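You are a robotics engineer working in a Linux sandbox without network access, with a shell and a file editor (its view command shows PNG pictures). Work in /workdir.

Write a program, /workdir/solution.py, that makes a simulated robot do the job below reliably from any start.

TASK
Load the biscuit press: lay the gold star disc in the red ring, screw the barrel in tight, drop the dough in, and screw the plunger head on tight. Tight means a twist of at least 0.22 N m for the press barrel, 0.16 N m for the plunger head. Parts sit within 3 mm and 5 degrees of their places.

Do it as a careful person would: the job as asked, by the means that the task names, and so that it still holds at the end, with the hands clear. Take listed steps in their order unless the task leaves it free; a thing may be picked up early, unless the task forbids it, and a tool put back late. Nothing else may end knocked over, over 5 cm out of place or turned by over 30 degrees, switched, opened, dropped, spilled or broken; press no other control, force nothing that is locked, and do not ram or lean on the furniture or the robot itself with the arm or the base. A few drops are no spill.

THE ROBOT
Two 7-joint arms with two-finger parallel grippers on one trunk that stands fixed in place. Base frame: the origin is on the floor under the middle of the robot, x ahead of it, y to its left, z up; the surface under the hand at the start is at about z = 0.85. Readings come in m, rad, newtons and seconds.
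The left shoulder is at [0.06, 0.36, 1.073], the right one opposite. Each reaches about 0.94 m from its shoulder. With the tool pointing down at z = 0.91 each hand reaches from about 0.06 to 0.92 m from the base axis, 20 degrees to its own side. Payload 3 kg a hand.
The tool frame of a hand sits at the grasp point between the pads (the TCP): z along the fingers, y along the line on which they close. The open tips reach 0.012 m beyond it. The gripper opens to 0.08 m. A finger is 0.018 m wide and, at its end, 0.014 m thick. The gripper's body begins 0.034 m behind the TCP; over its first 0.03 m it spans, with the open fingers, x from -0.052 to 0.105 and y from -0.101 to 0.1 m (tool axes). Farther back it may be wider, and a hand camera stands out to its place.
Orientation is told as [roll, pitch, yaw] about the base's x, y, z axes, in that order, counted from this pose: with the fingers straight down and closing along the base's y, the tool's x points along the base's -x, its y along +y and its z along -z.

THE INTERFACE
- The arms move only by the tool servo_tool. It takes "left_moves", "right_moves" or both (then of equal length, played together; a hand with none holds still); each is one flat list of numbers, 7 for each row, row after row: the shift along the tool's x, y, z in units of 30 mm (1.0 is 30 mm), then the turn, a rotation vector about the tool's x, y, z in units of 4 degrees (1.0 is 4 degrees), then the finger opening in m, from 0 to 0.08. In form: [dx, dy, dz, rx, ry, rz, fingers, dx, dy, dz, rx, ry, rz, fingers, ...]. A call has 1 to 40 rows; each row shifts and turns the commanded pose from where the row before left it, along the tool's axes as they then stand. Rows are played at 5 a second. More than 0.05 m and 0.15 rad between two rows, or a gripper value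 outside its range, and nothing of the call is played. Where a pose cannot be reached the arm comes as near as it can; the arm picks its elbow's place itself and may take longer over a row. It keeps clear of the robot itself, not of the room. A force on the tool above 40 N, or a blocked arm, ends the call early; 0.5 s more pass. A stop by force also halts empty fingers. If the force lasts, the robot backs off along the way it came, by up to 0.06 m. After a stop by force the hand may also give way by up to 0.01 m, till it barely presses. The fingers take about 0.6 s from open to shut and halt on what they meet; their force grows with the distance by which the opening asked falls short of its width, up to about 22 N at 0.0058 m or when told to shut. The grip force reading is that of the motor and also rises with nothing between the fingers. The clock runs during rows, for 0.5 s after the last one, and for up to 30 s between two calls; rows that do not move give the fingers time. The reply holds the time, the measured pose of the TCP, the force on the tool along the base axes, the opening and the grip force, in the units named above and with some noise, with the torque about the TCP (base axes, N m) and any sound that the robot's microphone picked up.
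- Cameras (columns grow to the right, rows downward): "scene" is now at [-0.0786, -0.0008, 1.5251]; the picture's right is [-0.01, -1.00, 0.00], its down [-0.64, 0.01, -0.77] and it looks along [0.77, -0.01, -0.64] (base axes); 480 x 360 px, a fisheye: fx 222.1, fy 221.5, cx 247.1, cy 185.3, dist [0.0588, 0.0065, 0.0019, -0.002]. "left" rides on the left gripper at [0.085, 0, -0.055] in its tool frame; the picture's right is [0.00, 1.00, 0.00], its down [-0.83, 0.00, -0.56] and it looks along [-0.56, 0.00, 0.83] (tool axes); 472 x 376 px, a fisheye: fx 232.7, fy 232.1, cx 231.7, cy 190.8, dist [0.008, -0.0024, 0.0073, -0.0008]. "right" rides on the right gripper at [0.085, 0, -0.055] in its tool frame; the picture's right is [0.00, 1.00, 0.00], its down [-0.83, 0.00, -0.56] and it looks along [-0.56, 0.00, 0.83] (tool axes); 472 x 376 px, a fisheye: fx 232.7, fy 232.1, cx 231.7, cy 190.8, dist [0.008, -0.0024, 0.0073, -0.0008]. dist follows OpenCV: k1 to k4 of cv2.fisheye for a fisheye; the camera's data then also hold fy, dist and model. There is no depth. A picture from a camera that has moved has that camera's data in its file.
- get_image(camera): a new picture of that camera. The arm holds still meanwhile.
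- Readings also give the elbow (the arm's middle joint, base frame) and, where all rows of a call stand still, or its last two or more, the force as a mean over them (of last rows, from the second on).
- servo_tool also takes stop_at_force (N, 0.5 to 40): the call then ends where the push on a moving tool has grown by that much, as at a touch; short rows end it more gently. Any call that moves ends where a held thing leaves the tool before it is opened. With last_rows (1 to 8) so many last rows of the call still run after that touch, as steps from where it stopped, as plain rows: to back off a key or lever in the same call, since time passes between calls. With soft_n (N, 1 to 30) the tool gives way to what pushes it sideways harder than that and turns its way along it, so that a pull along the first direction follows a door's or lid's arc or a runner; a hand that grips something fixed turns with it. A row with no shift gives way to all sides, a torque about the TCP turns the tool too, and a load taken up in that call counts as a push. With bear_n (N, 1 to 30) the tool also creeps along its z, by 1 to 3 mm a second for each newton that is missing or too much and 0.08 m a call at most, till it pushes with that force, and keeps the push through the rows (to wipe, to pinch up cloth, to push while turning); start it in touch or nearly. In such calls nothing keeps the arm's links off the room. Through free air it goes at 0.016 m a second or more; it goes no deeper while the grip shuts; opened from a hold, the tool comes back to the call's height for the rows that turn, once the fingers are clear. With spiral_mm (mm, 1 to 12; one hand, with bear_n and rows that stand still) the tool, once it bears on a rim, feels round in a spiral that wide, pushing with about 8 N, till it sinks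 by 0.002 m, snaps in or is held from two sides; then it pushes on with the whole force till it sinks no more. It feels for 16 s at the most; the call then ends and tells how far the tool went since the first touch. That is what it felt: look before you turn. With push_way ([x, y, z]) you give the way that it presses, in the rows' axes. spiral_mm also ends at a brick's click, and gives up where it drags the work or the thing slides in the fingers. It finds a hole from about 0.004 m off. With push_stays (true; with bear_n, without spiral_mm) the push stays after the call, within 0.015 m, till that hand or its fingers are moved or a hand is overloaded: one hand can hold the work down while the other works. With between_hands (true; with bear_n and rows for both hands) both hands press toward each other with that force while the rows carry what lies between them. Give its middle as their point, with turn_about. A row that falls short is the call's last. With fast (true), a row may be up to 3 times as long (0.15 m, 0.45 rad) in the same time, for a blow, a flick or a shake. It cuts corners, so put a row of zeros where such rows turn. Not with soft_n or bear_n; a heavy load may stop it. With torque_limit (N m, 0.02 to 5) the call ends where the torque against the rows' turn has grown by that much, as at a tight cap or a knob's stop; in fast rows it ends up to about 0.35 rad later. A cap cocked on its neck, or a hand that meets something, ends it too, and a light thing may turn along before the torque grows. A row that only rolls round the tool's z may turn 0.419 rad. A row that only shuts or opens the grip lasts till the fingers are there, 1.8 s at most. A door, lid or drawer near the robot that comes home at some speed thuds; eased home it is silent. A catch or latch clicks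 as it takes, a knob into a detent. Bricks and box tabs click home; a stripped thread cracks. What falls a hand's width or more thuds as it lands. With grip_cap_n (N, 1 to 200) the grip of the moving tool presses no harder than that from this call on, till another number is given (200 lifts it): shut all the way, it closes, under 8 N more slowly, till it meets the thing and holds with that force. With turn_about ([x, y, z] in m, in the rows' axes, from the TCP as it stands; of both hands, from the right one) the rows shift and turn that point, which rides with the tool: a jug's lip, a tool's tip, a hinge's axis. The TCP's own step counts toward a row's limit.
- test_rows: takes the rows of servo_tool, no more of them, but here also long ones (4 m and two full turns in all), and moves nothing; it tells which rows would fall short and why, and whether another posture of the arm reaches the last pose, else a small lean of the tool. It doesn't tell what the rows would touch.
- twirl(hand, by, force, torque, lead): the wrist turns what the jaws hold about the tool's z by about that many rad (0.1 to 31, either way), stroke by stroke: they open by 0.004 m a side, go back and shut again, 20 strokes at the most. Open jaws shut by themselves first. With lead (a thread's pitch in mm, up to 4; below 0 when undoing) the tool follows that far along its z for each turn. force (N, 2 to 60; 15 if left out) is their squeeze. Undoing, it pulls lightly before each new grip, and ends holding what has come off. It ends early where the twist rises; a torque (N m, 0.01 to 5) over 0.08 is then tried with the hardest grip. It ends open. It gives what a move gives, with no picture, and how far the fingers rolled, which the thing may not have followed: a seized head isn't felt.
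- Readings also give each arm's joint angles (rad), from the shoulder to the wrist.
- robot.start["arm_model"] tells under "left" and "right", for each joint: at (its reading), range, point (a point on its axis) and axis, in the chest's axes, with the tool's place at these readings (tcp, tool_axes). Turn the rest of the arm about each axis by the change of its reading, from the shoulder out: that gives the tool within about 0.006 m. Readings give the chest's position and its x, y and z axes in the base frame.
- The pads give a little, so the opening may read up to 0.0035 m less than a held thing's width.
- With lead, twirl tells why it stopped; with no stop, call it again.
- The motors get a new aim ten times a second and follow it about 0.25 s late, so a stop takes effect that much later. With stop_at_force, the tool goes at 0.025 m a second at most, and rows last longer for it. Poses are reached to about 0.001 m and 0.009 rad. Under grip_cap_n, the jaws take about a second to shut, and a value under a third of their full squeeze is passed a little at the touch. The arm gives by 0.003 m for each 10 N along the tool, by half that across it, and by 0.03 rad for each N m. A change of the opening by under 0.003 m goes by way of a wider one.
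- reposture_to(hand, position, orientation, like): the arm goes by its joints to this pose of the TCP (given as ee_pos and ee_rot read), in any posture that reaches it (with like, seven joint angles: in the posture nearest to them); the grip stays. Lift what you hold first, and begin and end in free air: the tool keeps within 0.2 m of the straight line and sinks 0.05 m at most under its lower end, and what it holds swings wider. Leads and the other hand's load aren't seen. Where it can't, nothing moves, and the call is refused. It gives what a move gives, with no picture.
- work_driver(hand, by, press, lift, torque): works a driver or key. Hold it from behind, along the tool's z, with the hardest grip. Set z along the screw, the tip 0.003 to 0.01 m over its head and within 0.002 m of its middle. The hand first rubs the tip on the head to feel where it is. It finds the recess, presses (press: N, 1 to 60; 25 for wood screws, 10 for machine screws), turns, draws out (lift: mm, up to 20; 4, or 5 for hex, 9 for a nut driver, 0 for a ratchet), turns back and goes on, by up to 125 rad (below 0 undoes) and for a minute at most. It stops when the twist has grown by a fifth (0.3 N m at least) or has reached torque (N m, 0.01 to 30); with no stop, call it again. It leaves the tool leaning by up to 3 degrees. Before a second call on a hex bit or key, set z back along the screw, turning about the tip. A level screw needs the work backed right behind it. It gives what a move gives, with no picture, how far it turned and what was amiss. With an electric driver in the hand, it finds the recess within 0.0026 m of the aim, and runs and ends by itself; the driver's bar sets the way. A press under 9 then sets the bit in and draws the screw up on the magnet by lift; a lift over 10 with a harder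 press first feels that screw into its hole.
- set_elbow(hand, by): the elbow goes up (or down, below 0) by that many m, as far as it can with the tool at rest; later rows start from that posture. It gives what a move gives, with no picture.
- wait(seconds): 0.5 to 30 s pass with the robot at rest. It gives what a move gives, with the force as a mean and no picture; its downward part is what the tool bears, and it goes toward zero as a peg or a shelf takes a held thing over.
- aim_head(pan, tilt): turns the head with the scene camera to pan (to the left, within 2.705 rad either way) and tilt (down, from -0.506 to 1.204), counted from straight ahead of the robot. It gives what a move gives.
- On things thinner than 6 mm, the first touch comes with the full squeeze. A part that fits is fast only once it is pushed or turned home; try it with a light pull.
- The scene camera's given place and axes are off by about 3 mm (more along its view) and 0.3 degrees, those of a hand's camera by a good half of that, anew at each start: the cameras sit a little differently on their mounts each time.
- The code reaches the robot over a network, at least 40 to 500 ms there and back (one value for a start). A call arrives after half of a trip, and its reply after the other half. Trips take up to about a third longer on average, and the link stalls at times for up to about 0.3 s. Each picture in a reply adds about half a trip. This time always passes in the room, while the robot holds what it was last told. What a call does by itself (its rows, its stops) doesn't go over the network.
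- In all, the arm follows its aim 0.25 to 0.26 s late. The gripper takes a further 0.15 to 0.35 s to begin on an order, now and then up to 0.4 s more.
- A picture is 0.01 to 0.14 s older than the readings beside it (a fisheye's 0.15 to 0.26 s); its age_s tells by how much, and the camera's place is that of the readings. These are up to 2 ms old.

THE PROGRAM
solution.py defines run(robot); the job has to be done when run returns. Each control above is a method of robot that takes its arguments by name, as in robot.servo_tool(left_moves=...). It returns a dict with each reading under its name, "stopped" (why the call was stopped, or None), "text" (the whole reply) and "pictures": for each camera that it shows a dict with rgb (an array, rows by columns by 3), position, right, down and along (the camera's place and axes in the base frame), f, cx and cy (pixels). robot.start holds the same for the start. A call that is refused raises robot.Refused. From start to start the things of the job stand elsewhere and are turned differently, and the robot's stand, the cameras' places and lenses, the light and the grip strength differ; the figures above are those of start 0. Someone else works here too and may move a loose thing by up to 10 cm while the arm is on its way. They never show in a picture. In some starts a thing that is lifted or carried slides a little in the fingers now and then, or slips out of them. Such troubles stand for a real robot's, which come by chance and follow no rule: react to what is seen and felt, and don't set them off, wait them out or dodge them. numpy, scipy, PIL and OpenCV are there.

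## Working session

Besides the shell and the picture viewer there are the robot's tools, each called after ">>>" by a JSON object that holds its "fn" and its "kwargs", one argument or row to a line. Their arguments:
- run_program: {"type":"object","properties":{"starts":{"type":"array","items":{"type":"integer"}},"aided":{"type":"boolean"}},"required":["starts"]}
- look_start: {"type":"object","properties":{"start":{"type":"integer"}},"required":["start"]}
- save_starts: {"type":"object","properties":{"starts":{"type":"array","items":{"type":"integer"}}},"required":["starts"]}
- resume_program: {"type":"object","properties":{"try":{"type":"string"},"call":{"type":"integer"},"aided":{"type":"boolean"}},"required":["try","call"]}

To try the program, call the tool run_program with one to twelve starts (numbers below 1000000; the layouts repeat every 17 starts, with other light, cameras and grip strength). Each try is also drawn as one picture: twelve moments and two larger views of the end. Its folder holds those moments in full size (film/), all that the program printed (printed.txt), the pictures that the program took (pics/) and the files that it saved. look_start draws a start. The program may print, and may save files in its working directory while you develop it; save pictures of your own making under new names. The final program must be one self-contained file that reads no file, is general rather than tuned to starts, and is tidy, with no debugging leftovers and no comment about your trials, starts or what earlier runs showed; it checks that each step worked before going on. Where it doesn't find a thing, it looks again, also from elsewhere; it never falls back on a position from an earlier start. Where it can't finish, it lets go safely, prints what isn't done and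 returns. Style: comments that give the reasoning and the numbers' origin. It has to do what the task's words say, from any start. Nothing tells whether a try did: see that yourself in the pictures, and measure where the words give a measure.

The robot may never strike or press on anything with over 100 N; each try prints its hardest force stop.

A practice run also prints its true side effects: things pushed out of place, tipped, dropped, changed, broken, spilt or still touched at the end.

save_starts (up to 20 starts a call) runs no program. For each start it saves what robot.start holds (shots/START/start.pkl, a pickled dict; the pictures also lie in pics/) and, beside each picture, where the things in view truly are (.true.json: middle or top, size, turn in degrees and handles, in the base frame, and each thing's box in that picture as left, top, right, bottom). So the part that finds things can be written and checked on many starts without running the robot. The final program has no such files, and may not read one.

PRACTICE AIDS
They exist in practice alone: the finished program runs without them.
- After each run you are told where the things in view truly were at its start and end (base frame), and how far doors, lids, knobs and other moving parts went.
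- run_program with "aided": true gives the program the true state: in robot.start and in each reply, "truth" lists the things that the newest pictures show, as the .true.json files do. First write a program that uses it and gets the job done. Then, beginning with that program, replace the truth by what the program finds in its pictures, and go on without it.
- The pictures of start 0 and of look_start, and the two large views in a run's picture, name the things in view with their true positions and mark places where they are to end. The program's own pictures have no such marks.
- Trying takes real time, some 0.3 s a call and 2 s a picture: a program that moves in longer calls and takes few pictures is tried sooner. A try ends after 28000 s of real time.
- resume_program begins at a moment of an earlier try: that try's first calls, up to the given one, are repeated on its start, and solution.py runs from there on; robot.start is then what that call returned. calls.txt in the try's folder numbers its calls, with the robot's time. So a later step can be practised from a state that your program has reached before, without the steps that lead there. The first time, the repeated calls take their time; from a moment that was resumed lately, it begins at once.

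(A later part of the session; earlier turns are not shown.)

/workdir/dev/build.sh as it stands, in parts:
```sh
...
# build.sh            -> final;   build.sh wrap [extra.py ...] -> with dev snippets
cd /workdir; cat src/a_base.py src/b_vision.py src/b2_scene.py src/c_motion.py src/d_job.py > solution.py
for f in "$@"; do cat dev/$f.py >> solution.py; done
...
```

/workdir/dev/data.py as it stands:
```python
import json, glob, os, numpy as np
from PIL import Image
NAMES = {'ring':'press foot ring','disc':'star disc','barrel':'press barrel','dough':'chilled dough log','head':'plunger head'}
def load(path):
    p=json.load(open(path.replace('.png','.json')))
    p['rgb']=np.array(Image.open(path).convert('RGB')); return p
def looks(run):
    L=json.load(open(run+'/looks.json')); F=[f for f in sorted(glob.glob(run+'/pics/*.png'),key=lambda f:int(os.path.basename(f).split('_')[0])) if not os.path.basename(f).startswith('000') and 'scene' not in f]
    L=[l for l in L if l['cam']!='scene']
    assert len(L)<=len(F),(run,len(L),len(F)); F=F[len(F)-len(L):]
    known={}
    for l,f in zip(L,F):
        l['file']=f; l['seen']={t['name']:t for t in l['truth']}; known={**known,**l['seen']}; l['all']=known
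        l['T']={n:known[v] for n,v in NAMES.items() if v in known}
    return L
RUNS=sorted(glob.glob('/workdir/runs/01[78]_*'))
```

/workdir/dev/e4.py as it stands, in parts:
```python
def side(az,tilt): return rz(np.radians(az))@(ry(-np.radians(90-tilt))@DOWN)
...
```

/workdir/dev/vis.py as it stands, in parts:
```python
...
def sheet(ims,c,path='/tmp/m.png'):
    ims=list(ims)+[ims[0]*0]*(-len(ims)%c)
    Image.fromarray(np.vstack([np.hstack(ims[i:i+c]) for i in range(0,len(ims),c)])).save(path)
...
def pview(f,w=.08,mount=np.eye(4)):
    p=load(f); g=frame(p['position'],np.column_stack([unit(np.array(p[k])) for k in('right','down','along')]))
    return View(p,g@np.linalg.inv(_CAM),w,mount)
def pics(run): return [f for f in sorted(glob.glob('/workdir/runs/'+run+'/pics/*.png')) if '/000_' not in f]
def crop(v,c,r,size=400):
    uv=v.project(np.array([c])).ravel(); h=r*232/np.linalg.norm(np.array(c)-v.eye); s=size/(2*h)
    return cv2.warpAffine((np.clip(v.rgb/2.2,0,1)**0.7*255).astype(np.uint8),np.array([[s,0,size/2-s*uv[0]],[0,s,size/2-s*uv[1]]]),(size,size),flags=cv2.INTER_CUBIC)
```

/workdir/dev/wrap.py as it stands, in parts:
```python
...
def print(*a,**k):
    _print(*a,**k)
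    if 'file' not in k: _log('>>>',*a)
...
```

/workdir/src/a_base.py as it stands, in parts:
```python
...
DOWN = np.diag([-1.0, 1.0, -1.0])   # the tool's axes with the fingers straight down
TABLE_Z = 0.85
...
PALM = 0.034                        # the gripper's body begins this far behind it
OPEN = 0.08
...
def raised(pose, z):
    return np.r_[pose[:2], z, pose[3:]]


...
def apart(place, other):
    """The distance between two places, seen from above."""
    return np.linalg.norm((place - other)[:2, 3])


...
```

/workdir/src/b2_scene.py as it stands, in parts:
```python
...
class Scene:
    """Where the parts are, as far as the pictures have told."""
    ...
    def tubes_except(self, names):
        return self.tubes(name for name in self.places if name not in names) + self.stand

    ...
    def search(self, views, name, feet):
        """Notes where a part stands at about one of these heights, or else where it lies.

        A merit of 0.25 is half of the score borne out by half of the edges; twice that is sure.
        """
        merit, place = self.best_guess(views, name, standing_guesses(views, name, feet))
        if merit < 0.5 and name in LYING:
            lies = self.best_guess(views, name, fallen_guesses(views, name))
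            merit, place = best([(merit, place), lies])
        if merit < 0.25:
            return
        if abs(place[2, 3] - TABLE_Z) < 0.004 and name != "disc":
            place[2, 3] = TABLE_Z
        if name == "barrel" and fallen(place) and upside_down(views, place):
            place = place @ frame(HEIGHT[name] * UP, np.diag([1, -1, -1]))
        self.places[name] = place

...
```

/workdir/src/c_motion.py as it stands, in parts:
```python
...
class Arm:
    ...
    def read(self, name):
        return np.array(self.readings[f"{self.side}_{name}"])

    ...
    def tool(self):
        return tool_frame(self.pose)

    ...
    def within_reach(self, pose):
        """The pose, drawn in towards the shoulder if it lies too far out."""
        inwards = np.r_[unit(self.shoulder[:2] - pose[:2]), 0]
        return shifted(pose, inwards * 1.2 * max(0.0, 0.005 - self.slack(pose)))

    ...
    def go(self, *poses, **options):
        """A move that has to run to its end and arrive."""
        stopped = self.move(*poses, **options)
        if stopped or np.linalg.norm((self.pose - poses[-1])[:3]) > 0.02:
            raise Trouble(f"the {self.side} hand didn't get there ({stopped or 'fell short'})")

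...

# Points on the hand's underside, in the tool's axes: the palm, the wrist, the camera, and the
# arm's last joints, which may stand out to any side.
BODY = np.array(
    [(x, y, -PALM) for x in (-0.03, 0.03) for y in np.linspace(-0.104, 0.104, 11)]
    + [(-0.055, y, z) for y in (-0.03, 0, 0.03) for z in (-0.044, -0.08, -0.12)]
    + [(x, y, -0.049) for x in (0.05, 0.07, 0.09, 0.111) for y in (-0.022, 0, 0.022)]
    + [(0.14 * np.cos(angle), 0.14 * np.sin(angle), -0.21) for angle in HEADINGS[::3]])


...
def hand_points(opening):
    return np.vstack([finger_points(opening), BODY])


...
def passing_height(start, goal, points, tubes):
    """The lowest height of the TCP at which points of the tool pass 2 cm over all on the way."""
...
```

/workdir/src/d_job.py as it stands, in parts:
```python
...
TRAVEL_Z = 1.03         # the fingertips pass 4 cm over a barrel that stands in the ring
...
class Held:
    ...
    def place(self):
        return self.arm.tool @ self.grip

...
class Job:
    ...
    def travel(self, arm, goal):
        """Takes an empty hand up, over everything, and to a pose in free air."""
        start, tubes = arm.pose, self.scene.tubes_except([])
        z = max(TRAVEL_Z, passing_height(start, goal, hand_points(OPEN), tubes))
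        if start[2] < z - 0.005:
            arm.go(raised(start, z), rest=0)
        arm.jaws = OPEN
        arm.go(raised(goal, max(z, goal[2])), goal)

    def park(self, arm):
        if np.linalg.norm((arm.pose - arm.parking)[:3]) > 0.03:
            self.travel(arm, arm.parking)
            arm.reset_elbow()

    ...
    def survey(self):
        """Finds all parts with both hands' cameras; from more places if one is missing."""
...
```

```bash
cd /workdir && for s in 107 101; do grep -v "_guesses\|parked" runs/036_start$s/log.txt | cut -c1-330; echo; done
```

```text
 10   13.5 survey [] set() head [ 0.52  -0.328  0.85 ] err [-0.2 -2.8  0.5] tilt 0.0/0; barrel [ 0.672 -0.271  0.845] err [ 2.1 -2.9 -4.5] tilt 0.0/0; ring [ 0.627 -0.082  0.845] err [ 0.8 -1.8 -4.3] tilt 0.0/0; disc [0.599 0.113 0.867] err [ 0.4 -0.2 -4.1] tilt 0.7/0; dough [0.499 0.133 0.85 ] err [ 0.2 -0.7  0. ] tilt 0.0/0
 17   42.9 calibrate left sup 0.92 sight 1.00 err [-0.5 -0.2 -4.3] tilt 0.0/0 [-0.2 -1.   0.4]
 25   64.6 calibrate right sup 0.87 sight 1.00 err [ 0.5  0.5 -4.3] tilt 0.0/0 [ 2.7 -1.2  3.4]
 36   86.3 survey [] set() head [ 0.521 -0.325  0.845] err [ 0.6  0.  -4.1] tilt 0.0/0; barrel [ 0.672 -0.268  0.844] err [ 1.6 -0.2 -6.2] tilt 0.0/0; ring [ 0.625 -0.08   0.846] err [-0.5 -0.2 -3.7] tilt 0.0/0; disc [0.598 0.113 0.867] err [-0.7  0.1 -4.1] tilt 1.0/0; dough [0.499 0.134 0.85 ] err [-0.3 -0.3  0. ] tilt 0.0/0
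 39  105.8 follow grasp disc True sup 1.00 sight 1.00 err [-0.1 -0.  -4.1] tilt 1.3/0
 42  109.5 follow grasp disc True sup 1.00 sight 1.00 err [ 1.3 -0.4 -4.4] tilt 1.6/0
 43  110.9 settle [ 0.6003  0.1126  0.9012  0.      0.     -0.59  ] [ 0.0008  0.0001 -0.0003  0.002   0.     -0.    ] [0.6 0.5 0.4] 0.0681
 44  113.6 feel_down False [0.6003 0.1127 0.8721] foot None
 44  113.6 settle [ 0.6003  0.1126  0.8716  0.      0.     -0.59  ] [-0.      0.0001  0.0005  0.      0.     -0.    ] [-0.3  0.5  3. ] 0.0681
 45  114.6    STOP stopped in row 1 (left hand): the force on the tool passed its limit at 40 N (the readings are from after the stop); the commanded pose is now the mea
 45  114.6       | stopped in row 1 (left hand): the force on the tool passed its limit at 40 N (the readings are from after the stop); the commanded pose is now the measured one
 45  114.6 >>> Looking again, because the jaws didn't close on the disc as they should.
 56  129.1 survey [] set() head [ 0.52  -0.325  0.846] err [ 0.5  0.3 -3.6] tilt 0.0/0; barrel [ 0.671 -0.268  0.844] err [ 1.1  0.2 -5.5] tilt 0.0/0; ring [ 0.625 -0.08   0.85 ] err [-0.6 -0.2  0.5] tilt 0.0/0; disc [0.599 0.112 0.867] err [-0.9 -0.7 -4.1] tilt 1.0/0; dough [0.499 0.134 0.85 ] err [-0.2 -0.5  0. ] tilt 0.0/0
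 59  146.8 follow grasp disc True sup 1.00 sight 1.00 err [-0.5 -0.6 -3.9] tilt 1.3/0
 62  150.2 follow grasp disc True sup 1.00 sight 1.00 err [ 0.6 -1.  -4.1] tilt 1.6/0
 62  150.2 settle [ 0.6006  0.112   0.9012  0.      0.     -0.585 ] [ 0.0007  0.0008  0.0016 -0.007  -0.002   0.    ] [ 0.8 -0.1  0.4] 0.0679
 63  153.2 feel_down False [0.6017 0.1121 0.8725] foot None
 64  154.3 settle [ 0.6006  0.112   0.8719  0.      0.     -0.585 ] [ 0.0003 -0.0003  0.0004  0.002  -0.003   0.002 ] [1.3 1.3 2.2] 0.0675
 65  156.1 TOOK disc left [ 0.6007  0.1114  0.8722  0.      0.     -0.583 ] w 0.0534 F 21.1 q [ 0.349  0.419  0.084  2.053 -0.054  0.672 -0.117]
 66  156.1 PICKED disc sup 1.00 sight 0.75 err [ 1.4 -0.2 -5.1] tilt 1.6/1 [-0.3  0.7  4.8] [-0.7  0.6  5.1]
 68  159.8 held disc sup 1.00 sight 0.75 err [ 2.  -0.9 -5.1] tilt 0.1/2 foot in tool [-0.   0.7  4.5]
 68  159.8 follow put_on ring True sup 0.59 sight 0.85 err [-1.   0.4  0.5] tilt 0.0/0
 70  161.8 held disc sup 1.00 sight 0.75 err [ 1.8 -0.3 -5.1] tilt 0.4/2 foot in tool [-0.3  0.5  4.9]
 70  161.8 follow put_on ring True sup 0.89 sight 0.56 err [-1.3  0.5  0.5] tilt 0.0/0
 71  163.2 settle [ 0.6241 -0.0799  0.8965  0.0064 -0.0227 -0.48  ] [ 0.0001 -0.     -0.0002  0.0016 -0.0023  0.009 ] [-0.1 -0.3 -0.6] 0.0534
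 72  164.7 feel_down False [ 0.6238 -0.0808  0.8915] foot [ 0.6244 -0.0805  0.8866]
 74  167.5 let go
 75  167.5 follow lay_disc ring True sup 0.50 sight 1.00 err [-0.6  0.5  0.5] tilt 0.0/0
 75  167.5 flat? False sup 0.13 sight 0.55 [-0.8753 -0.8743  0.0578]
 75  167.5    guess disc  1.00
 81  183.2    STOP stopped in row 14 (right hand): the force on the tool changed by as much as was asked; the commanded pose now lies on the row's line, as far along as 
 81  183.2 feel_down True [ 0.5907 -0.0735  0.8999] foot None
 84  189.0 >>> Looking again, because the disc didn't lie flat in the ring.
 96  207.7 survey [] set() head [ 0.52  -0.325  0.846] err [ 0.5  0.4 -3.8] tilt 0.0/0; barrel [ 0.671 -0.268  0.844] err [ 1.1  0.2 -5.7] tilt 0.0/0; ring [ 0.632 -0.081  0.85 ] err [-0.5 -0.2  0.5] tilt 0.0/0; disc [ 0.632 -0.081  0.857] err [-0.6  0.1 -4.7] tilt 1.0/0; dough [0.499 0.133 0.85 ] err [-0.5 -0.6  0. ] tilt 0.0/0
 99  225.6 follow lay_disc ring True sup 0.51 sight 1.00 err [-1.   0.3  0.5] tilt 0.0/0
 99  225.6 flat? True sup 0.94 sight 0.57 [-2.4045  1.4142 -0.4426]
 99  225.6 >>> Done: lay the star disc in the ring.
101  231.2 end, cpu 55.388236735 {'servo_tool': [67, 200.51000000000008], 'get_image': [31, 59.599999999999994], 'reposture_to': [3, 7.07]}

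 10   14.4 survey [] set() head [ 0.78  -0.129  0.85 ] err [ 1.1 -2.4  0.5] tilt 0.0/0; barrel [0.619 0.099 0.85 ] err [ 0.8 -0.9  0. ] tilt 0.0/0; ring [0.758 0.041 0.85 ] err [-0.3 -1.8  0.5] tilt 0.0/0; disc [0.663 0.266 0.871] err [ 0.6 -1.  -0.5] tilt 1.3/0; dough [0.569 0.204 0.85 ] err [-0.  -0.7  0. ] tilt 0.0/0
 17   44.1 calibrate left sup 0.87 sight 1.00 err [ 0.2 -0.1  0.5] tilt 0.0/0 [ 0.7 -0.2 -0.9]
 19   48.7 follow grasp ring True sup 0.90 sight 1.00 err [-0.2  0.4  0.5] tilt 0.0/0
 22   51.8 follow grasp ring True sup 0.97 sight 1.00 err [ 0.5 -0.   0.5] tilt 0.0/0
 23   53.0 settle [ 0.7585  0.043   0.9075  0.      0.     -0.939 ] [-0.0002  0.0002 -0.0003 -0.002   0.     -0.    ] [ 0.4  0.3 -0.3] 0.08
 24   55.8 feel_down False [0.7571 0.0462 0.8791] foot None
 25   56.8 settle [ 0.7585  0.043   0.879   0.      0.     -0.939 ] [-0.0001 -0.0005 -0.0006 -0.002   0.     -0.    ] [ 0.7 -0.4 -0.7] 0.08
 26   58.4 TOOK ring left [ 0.7591  0.0423  0.8801  0.009   0.002  -0.937 ] w 0.0646 F 24.0 q [ 0.171  0.974  0.417  1.127 -0.393  1.112 -0.342]
 27   58.4 PICKED ring sup 0.93 sight 0.84 err [0.5 0.4 0.5] tilt 0.0/0 [ 0.6  0.7 30.1] [ 1.1  0.8 29.4]
 28   60.9    STOP stopped in row 9 (left hand): the held thing left the tool; the commanded pose is now the measured one
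 28   60.9       | stopped in row 9 (left hand): the held thing left the tool; the commanded pose is now the measured one
 28   60.9 >>> Looking again, because the left hand didn't get there (stopped in row 9 (left hand): the held thing left the tool; the commanded pose is now the measured one).
 39   74.9 survey [] set() head [ 0.78  -0.129  0.85 ] err [ 1.1 -2.1  0.5] tilt 0.0/0; barrel [0.619 0.1   0.85 ] err [ 0.5 -0.3  0. ] tilt 0.0/0; ring [0.783 0.055 0.85 ] err [ 0.6 -1.6  0.5] tilt 0.0/0; disc [0.662 0.267 0.871] err [ 0.1  0.2 -0.8] tilt 1.5/0; dough [0.568 0.205 0.85 ] err [-1.1  0.2  0. ] tilt 0.0/0
 42   97.2 follow grasp ring True sup 0.76 sight 1.00 err [ 0.8 -0.8  0.5] tilt 0.0/0
 45  100.0 follow grasp ring True sup 0.94 sight 1.00 err [ 0.6 -0.6  0.5] tilt 0.0/0
 46  101.2 settle [ 0.7826  0.0564  0.9075  0.      0.25   -3.1762] [-0.0004 -0.0002  0.0006 -0.004  -0.002  -0.002 ] [-0.8  0.3 -0.1] 0.0801
 47  103.8 feel_down False [0.7822 0.0564 0.8803] foot None
 47  103.8 settle [ 0.7826  0.0564  0.879   0.      0.25   -3.1762] [-0.0004  0.      0.0013  0.003   0.007  -0.001 ] [-0.2 -0.6 -0.2] 0.0801
 48  105.5 TOOK ring left [ 0.7822  0.0564  0.8803  0.003   0.257  -3.1772] w 0.0645 F 23.8 q [ 0.161  0.88   0.34   1.344 -0.501  0.754 -2.492]
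 49  105.5 PICKED ring sup 0.97 sight 0.81 err [0.5 0.  0.5] tilt 0.0/0 [-7.4  0.3 29.4] [-7.3  0.2 29.4]
 52  115.7    STOP stopped in row 6 (left hand): the force on the tool changed by as much as was asked; the commanded pose now lies on the row's line, as far along as th
 52  115.7 feel_down True [ 0.5893 -0.1477  0.8803] foot [ 0.5896 -0.1472  0.85  ]
 54  118.3 let go
 55  118.3 follow set_up ring True sup 0.96 sight 1.00 err [1.  0.1 0.5] tilt 0.0/0
 56  119.4       | left hand out of reach, approached as far as the arm can: row 2 (row 2: the arm is stretched; short by 0.012 m and 0.0 rad)
 56  119.4 calibrate right sup 0.96 sight 1.00 err [1.  0.1 0.5] tilt 0.0/0 
 56  119.4 >>> Looking again, because the left hand didn't get there (fell short).
 57  120.3       | left hand out of reach, approached as far as the arm can: row 1 (row 1: the arm is stretched; short by 0.018 m and 0.0 rad)
 57  120.3 >>> Looking again, because the left hand didn't get there (fell short).
 58  121.1       | left hand out of reach, approached as far as the arm can: row 1 (row 1: the arm is stretched; short by 0.011 m and 0.0 rad)
 58  121.1 >>> Looking again, because the left hand didn't get there (fell short).
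 59  121.9       | left hand out of reach, approached as far as the arm can: row 1 (row 1: the arm is stretched; short by 0.022 m and 0.0 rad)
 59  121.9 >>> A hand may not be clear, because the left hand didn't get there (fell short).
 59  121.9 >>> Not done: lay the star disc in the ring.
 59  121.9 end, cpu 31.201925922 {'servo_tool': [41, 108.14], 'get_image': [18, 31.690000000000005]}
```

```bash
cd /workdir/dev && cat > t_tmp.py <<'E'
from vis import *
ims=[]
F=pics('035_start101')
for f in F[:70]:
    v=pview(f); e=Rotation.from_matrix(v.tool[:3,:3]@DOWN).as_euler('xyz')
    if np.hypot(*(v.tool[:2,3]-[.662,.267]))<.03:
        print(f[-14:],v.tool[:3,3]*1000,e); ims.append(crop(v,[.662,.267,.873],.11,300))
sheet(ims[:12],6)
V=[pview(f) for f in F[:4]]; sc=Scene(); sc.survey(V); print({n:p[:3,3]*1000 for n,p in sc.places.items()})
E
python t_tmp.py
```

```text
s/068_left.png [ 661.9   267.1  1031.38] [ 0.   -0.   -1.01]
s/071_left.png [665.15 268.62 906.9 ] [ 0.   -0.   -1.01]
s/088_left.png [ 665.03  267.31 1031.75] [-0.   -0.   -1.01]
s/091_left.png [663.46 269.31 904.97] [-0.   -0.   -1.01]
s/108_left.png [ 663.23  269.85 1030.44] [-0.   -0.01 -1.01]
s/111_left.png [662.87 265.17 908.25] [-0.   -0.01 -1.01]
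s/129_left.png [ 661.83  267.27 1029.9 ] [-0.   -0.01 -1.01]
s/132_left.png [664.61 268.46 907.29] [-0.   -0.01 -1.01]
s/149_left.png [ 659.68  267.78 1030.65] [-0. -0. -1.]
s/152_left.png [664.7  265.31 904.56] [-0.   -0.   -1.01]
s/155_left.png [665.85 268.08 880.64] [-0.   -0.   -1.01]
{'head': array([ 780.4 , -129.33,  850.  ]), 'barrel': array([618.74,  99.24, 850.  ]), 'ring': array([757.73,  41.11, 850.  ]), 'disc': array([662.55, 266.02, 871.08]), 'dough': array([568.96, 204.33, 850.  ])}
```

View /tmp/m.png

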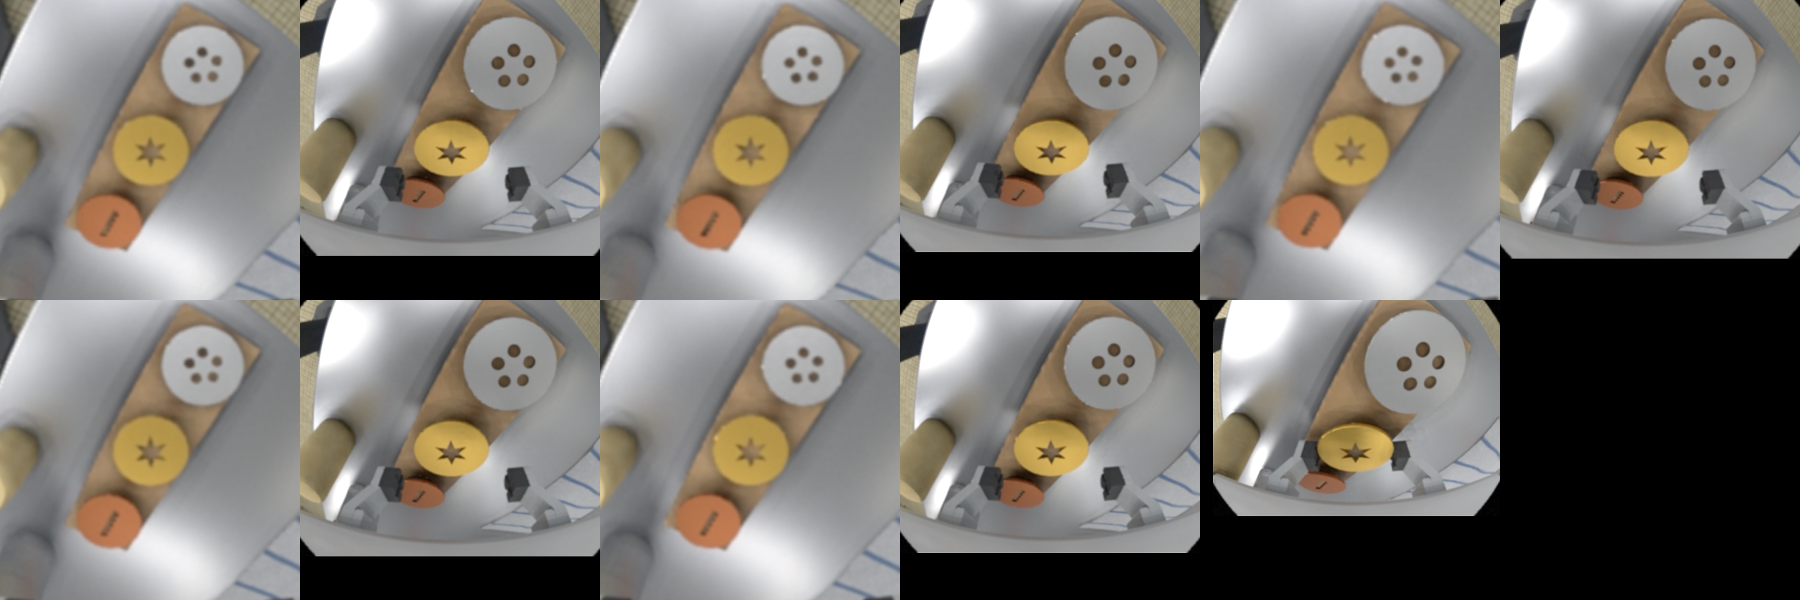

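```bash
cd /workdir && python - <<'E'
def edit(p,*pairs):
    s=open(p).read()
    for a,b in pairs:
        assert s.count(a)==1,a
        s=s.replace(a,b)
    open(p,'w').write(s)
edit('src/c_motion.py',('''# Points on the hand's underside, in the tool's axes: the palm, the wrist, the camera, and the
# arm's last joints, which may stand out to any side.
BODY = np.array(
    [(x, y, -PALM) for x in (-0.03, 0.03) for y in np.linspace(-0.104, 0.104, 11)]
    + [(-0.055, y, z) for y in (-0.03, 0, 0.03) for z in (-0.044, -0.08, -0.12)]
    + [(x, y, -0.049) for x in (0.05, 0.07, 0.09, 0.111) for y in (-0.022, 0, 0.022)]
''','''# Points on the hand's underside, in the tool's axes: the palm, the wrist, the camera, and the
# arm's last joints, which may stand out to any side. The head's handle can't pass between points
# that are 1 cm apart.
BODY = np.array(
    [(x, y, -PALM) for x in np.linspace(-0.03, 0.03, 7) for y in np.linspace(-0.104, 0.104, 21)]
    + [(-0.055, y, z) for y in np.linspace(-0.03, 0.03, 7) for z in (-0.044, -0.08, -0.12)]
    + [(x, y, -0.049) for x in np.linspace(0.05, 0.111, 7) for y in np.linspace(-0.022, 0.022, 5)]
'''))
edit('src/b2_scene.py',('''        if abs(place[2, 3] - TABLE_Z) < 0.004 and name != "disc":
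''','''        # A part that is clearly higher than the table stands on something. But the ring is found
        # before the cameras' seats are known, and then heights may be off by twice as much.
        if abs(place[2, 3] - TABLE_Z) < 0.004 * (1 + (name == "ring")) and name != "disc":
'''))
edit('src/d_job.py',('''        """Takes an empty hand up, over everything, and to a pose in free air."""
        start, tubes = arm.pose, self.scene.tubes_except([])
        z = max(TRAVEL_Z, passing_height(start, goal, hand_points(OPEN), tubes))
        if start[2] < z - 0.005:
            arm.go(raised(start, z), rest=0)
        arm.jaws = OPEN
        arm.go(raised(goal, max(z, goal[2])), goal)
''','''        """Takes an empty hand up, over everything, and to a pose in free air.

        The higher it is, the less far out it reaches.
        """
        start, tubes = arm.pose, self.scene.tubes_except([])
        z = max(TRAVEL_Z, passing_height(start, goal, hand_points(OPEN), tubes))
        if start[2] < z - 0.005:
            arm.go(raised(start, start[2] + 0.25 * (z - start[2])),
                   arm.within_reach(raised(start, z)), rest=0)
        arm.jaws = OPEN
        arm.go(arm.within_reach(raised(goal, max(z, goal[2]))), goal)
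'''))
E
grep -h INJECTED runs/02[2-7]_*/printed.txt | cut -c1-120 | sort -k2,2
```

```text
INJECTED barrel row 1 of 13 from [0.637 0.019] -> [0.634, 0.02, 0.905] tilt 0 
INJECTED barrel row 2 of 16 from [ 0.58  -0.106] -> [0.579, -0.108, 0.905] tilt 0 
INJECTED barrel row 3 of 12 from [ 0.684 -0.06 ] -> [0.762, -0.114, 0.878] tilt 90 
INJECTED barrel row 3 of 16 from [ 0.672 -0.266] -> [0.666, -0.246, 0.905] tilt 0 
INJECTED barrel row 4 of 13 from [ 0.691 -0.109] -> [0.685, -0.06, 0.905] tilt 0 
INJECTED barrel row 4 of 13 from [ 0.716 -0.12 ] -> [0.688, -0.088, 0.905] tilt 0 
INJECTED barrel row 5 of 21 from [ 0.733 -0.011] -> [0.688, 0.037, 0.905] tilt 0 
INJECTED barrel row 6 of 16 from [ 0.672 -0.269] -> [0.584, -0.125, 0.878] tilt 90 
INJECTED barrel row 6 of 17 from [ 0.788 -0.143] -> [0.713, -0.085, 0.905] tilt 0 
INJECTED barrel row 6 of 19 from [ 0.559 -0.192] -> [0.579, -0.107, 0.905] tilt 0 
INJECTED barrel row 7 of 19 from [0.598 0.006] -> [0.642, -0.15, 0.878] tilt 90 
INJECTED barrel row 9 of 19 from [ 0.558 -0.193] -> [0.661, 0.002, 0.878] tilt 90 
INJECTED disc row 1 of 16 from [0.684 0.148] -> [0.684, 0.15, 0.873] tilt 0 
INJECTED disc row 1 of 21 from [0.599 0.114] -> [0.598, 0.114, 0.873] tilt 0 
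INJECTED disc row 10 of 20 from [0.713 0.214] -> [0.67, 0.097, 0.851] tilt 0 
INJECTED disc row 4 of 19 from [0.733 0.207] -> [0.696, 0.202, 0.863] tilt 26 
INJECTED disc row 6 of 17 from [0.603 0.218] -> [0.656, 0.11, 0.857] tilt 12 
INJECTED disc row 6 of 17 from [0.645 0.273] -> [0.626, 0.128, 0.856] tilt 10 
INJECTED disc row 8 of 25 from [0.619 0.178] -> [0.607, 0.025, 0.851] tilt 0 
INJECTED dough row 1 of 20 from [0.512 0.127] -> [0.515, 0.125, 0.885] tilt 0 
INJECTED dough row 1 of 24 from [0.842 0.081] -> [0.842, 0.081, 0.885] tilt 0 
INJECTED dough row 11 of 24 from [0.48  0.172] -> [0.584, 0.034, 0.885] tilt 0 
INJECTED dough row 13 of 25 from [0.732 0.101] -> [0.675, -0.078, 0.885] tilt 0 
INJECTED dough row 4 of 20 from [0.501 0.134] -> [0.512, 0.127, 0.885] tilt 0 
INJECTED dough row 5 of 16 from [0.731 0.099] -> [0.751, 0.089, 0.885] tilt 0 
INJECTED dough row 5 of 17 from [ 0.668 -0.052] -> [0.66, -0.011, 0.885] tilt 0 
INJECTED dough row 6 of 19 from [ 0.66  -0.012] -> [0.66, -0.051, 0.885] tilt 0 
INJECTED dough row 7 of 19 from [ 0.482 -0.006] -> [0.548, 0.007, 0.885] tilt 0 
INJECTED dough row 8 of 20 from [ 0.718 -0.153] -> [0.668, -0.052, 0.885] tilt 0 
INJECTED dough row 9 of 18 from [0.5   0.109] -> [0.632, 0.049, 0.885] tilt 0 
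INJECTED dough row 9 of 20 from [0.738 0.084] -> [0.704, 0.1, 0.871] tilt 90 
INJECTED head row 10 of 26 from [ 0.724 -0.131] -> [0.653, -0.01, 0.902] tilt 0 
INJECTED head row 11 of 22 from [ 0.521 -0.325] -> [0.706, -0.21, 0.871] tilt 107 
INJECTED head row 11 of 23 from [0.693 0.093] -> [0.737, -0.042, 0.871] tilt 108 
INJECTED head row 12 of 22 from [ 0.552 -0.214] -> [0.637, -0.052, 0.902] tilt 0 
INJECTED head row 12 of 28 from [ 0.629 -0.157] -> [0.645, -0.071, 0.902] tilt 0 
INJECTED head row 2 of 18 from [ 0.746 -0.034] -> [0.745, -0.035, 0.902] tilt 0 
INJECTED head row 3 of 19 from [ 0.746 -0.033] -> [0.745, -0.036, 0.902] tilt 0 
INJECTED head row 3 of 23 from [ 0.753 -0.252] -> [0.752, -0.25, 0.902] tilt 0 
INJECTED head row 5 of 23 from [ 0.753 -0.253] -> [0.752, -0.252, 0.902] tilt 0 
INJECTED head row 6 of 15 from [ 0.637 -0.052] -> [0.619, -0.133, 0.871] tilt 108 
INJECTED head row 6 of 19 from [ 0.593 -0.25 ] -> [0.595, -0.222, 0.902] tilt 0 
INJECTED head row 8 of 18 from [ 0.724 -0.18 ] -> [0.82, -0.192, 0.871] tilt 108 
INJECTED head row 9 of 25 from [ 0.755 -0.252] -> [0.74, -0.168, 0.902] tilt 0 
INJECTED ring row 6 of 15 from [ 0.596 -0.232] -> [0.626, -0.154, 0.863] tilt 0 
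```

```bash
cd /workdir; ls; ls runs | tail -20; wc -l src/*.py
```

```text
dev
pics
runs
shots
solution.py
src
start0
029_start44
030_start44
031_start44
032_start44
033_start44
034_start44
035_start100
035_start101
035_start102
035_start103
035_start104
035_start105
035_start106
035_start107
035_start108
035_start109
035_start110
035_start111
036_start101
036_start107
  162 src/a_base.py
  162 src/b2_scene.py
  422 src/b_vision.py
  187 src/c_motion.py
  613 src/d_job.py
 1546 total
```

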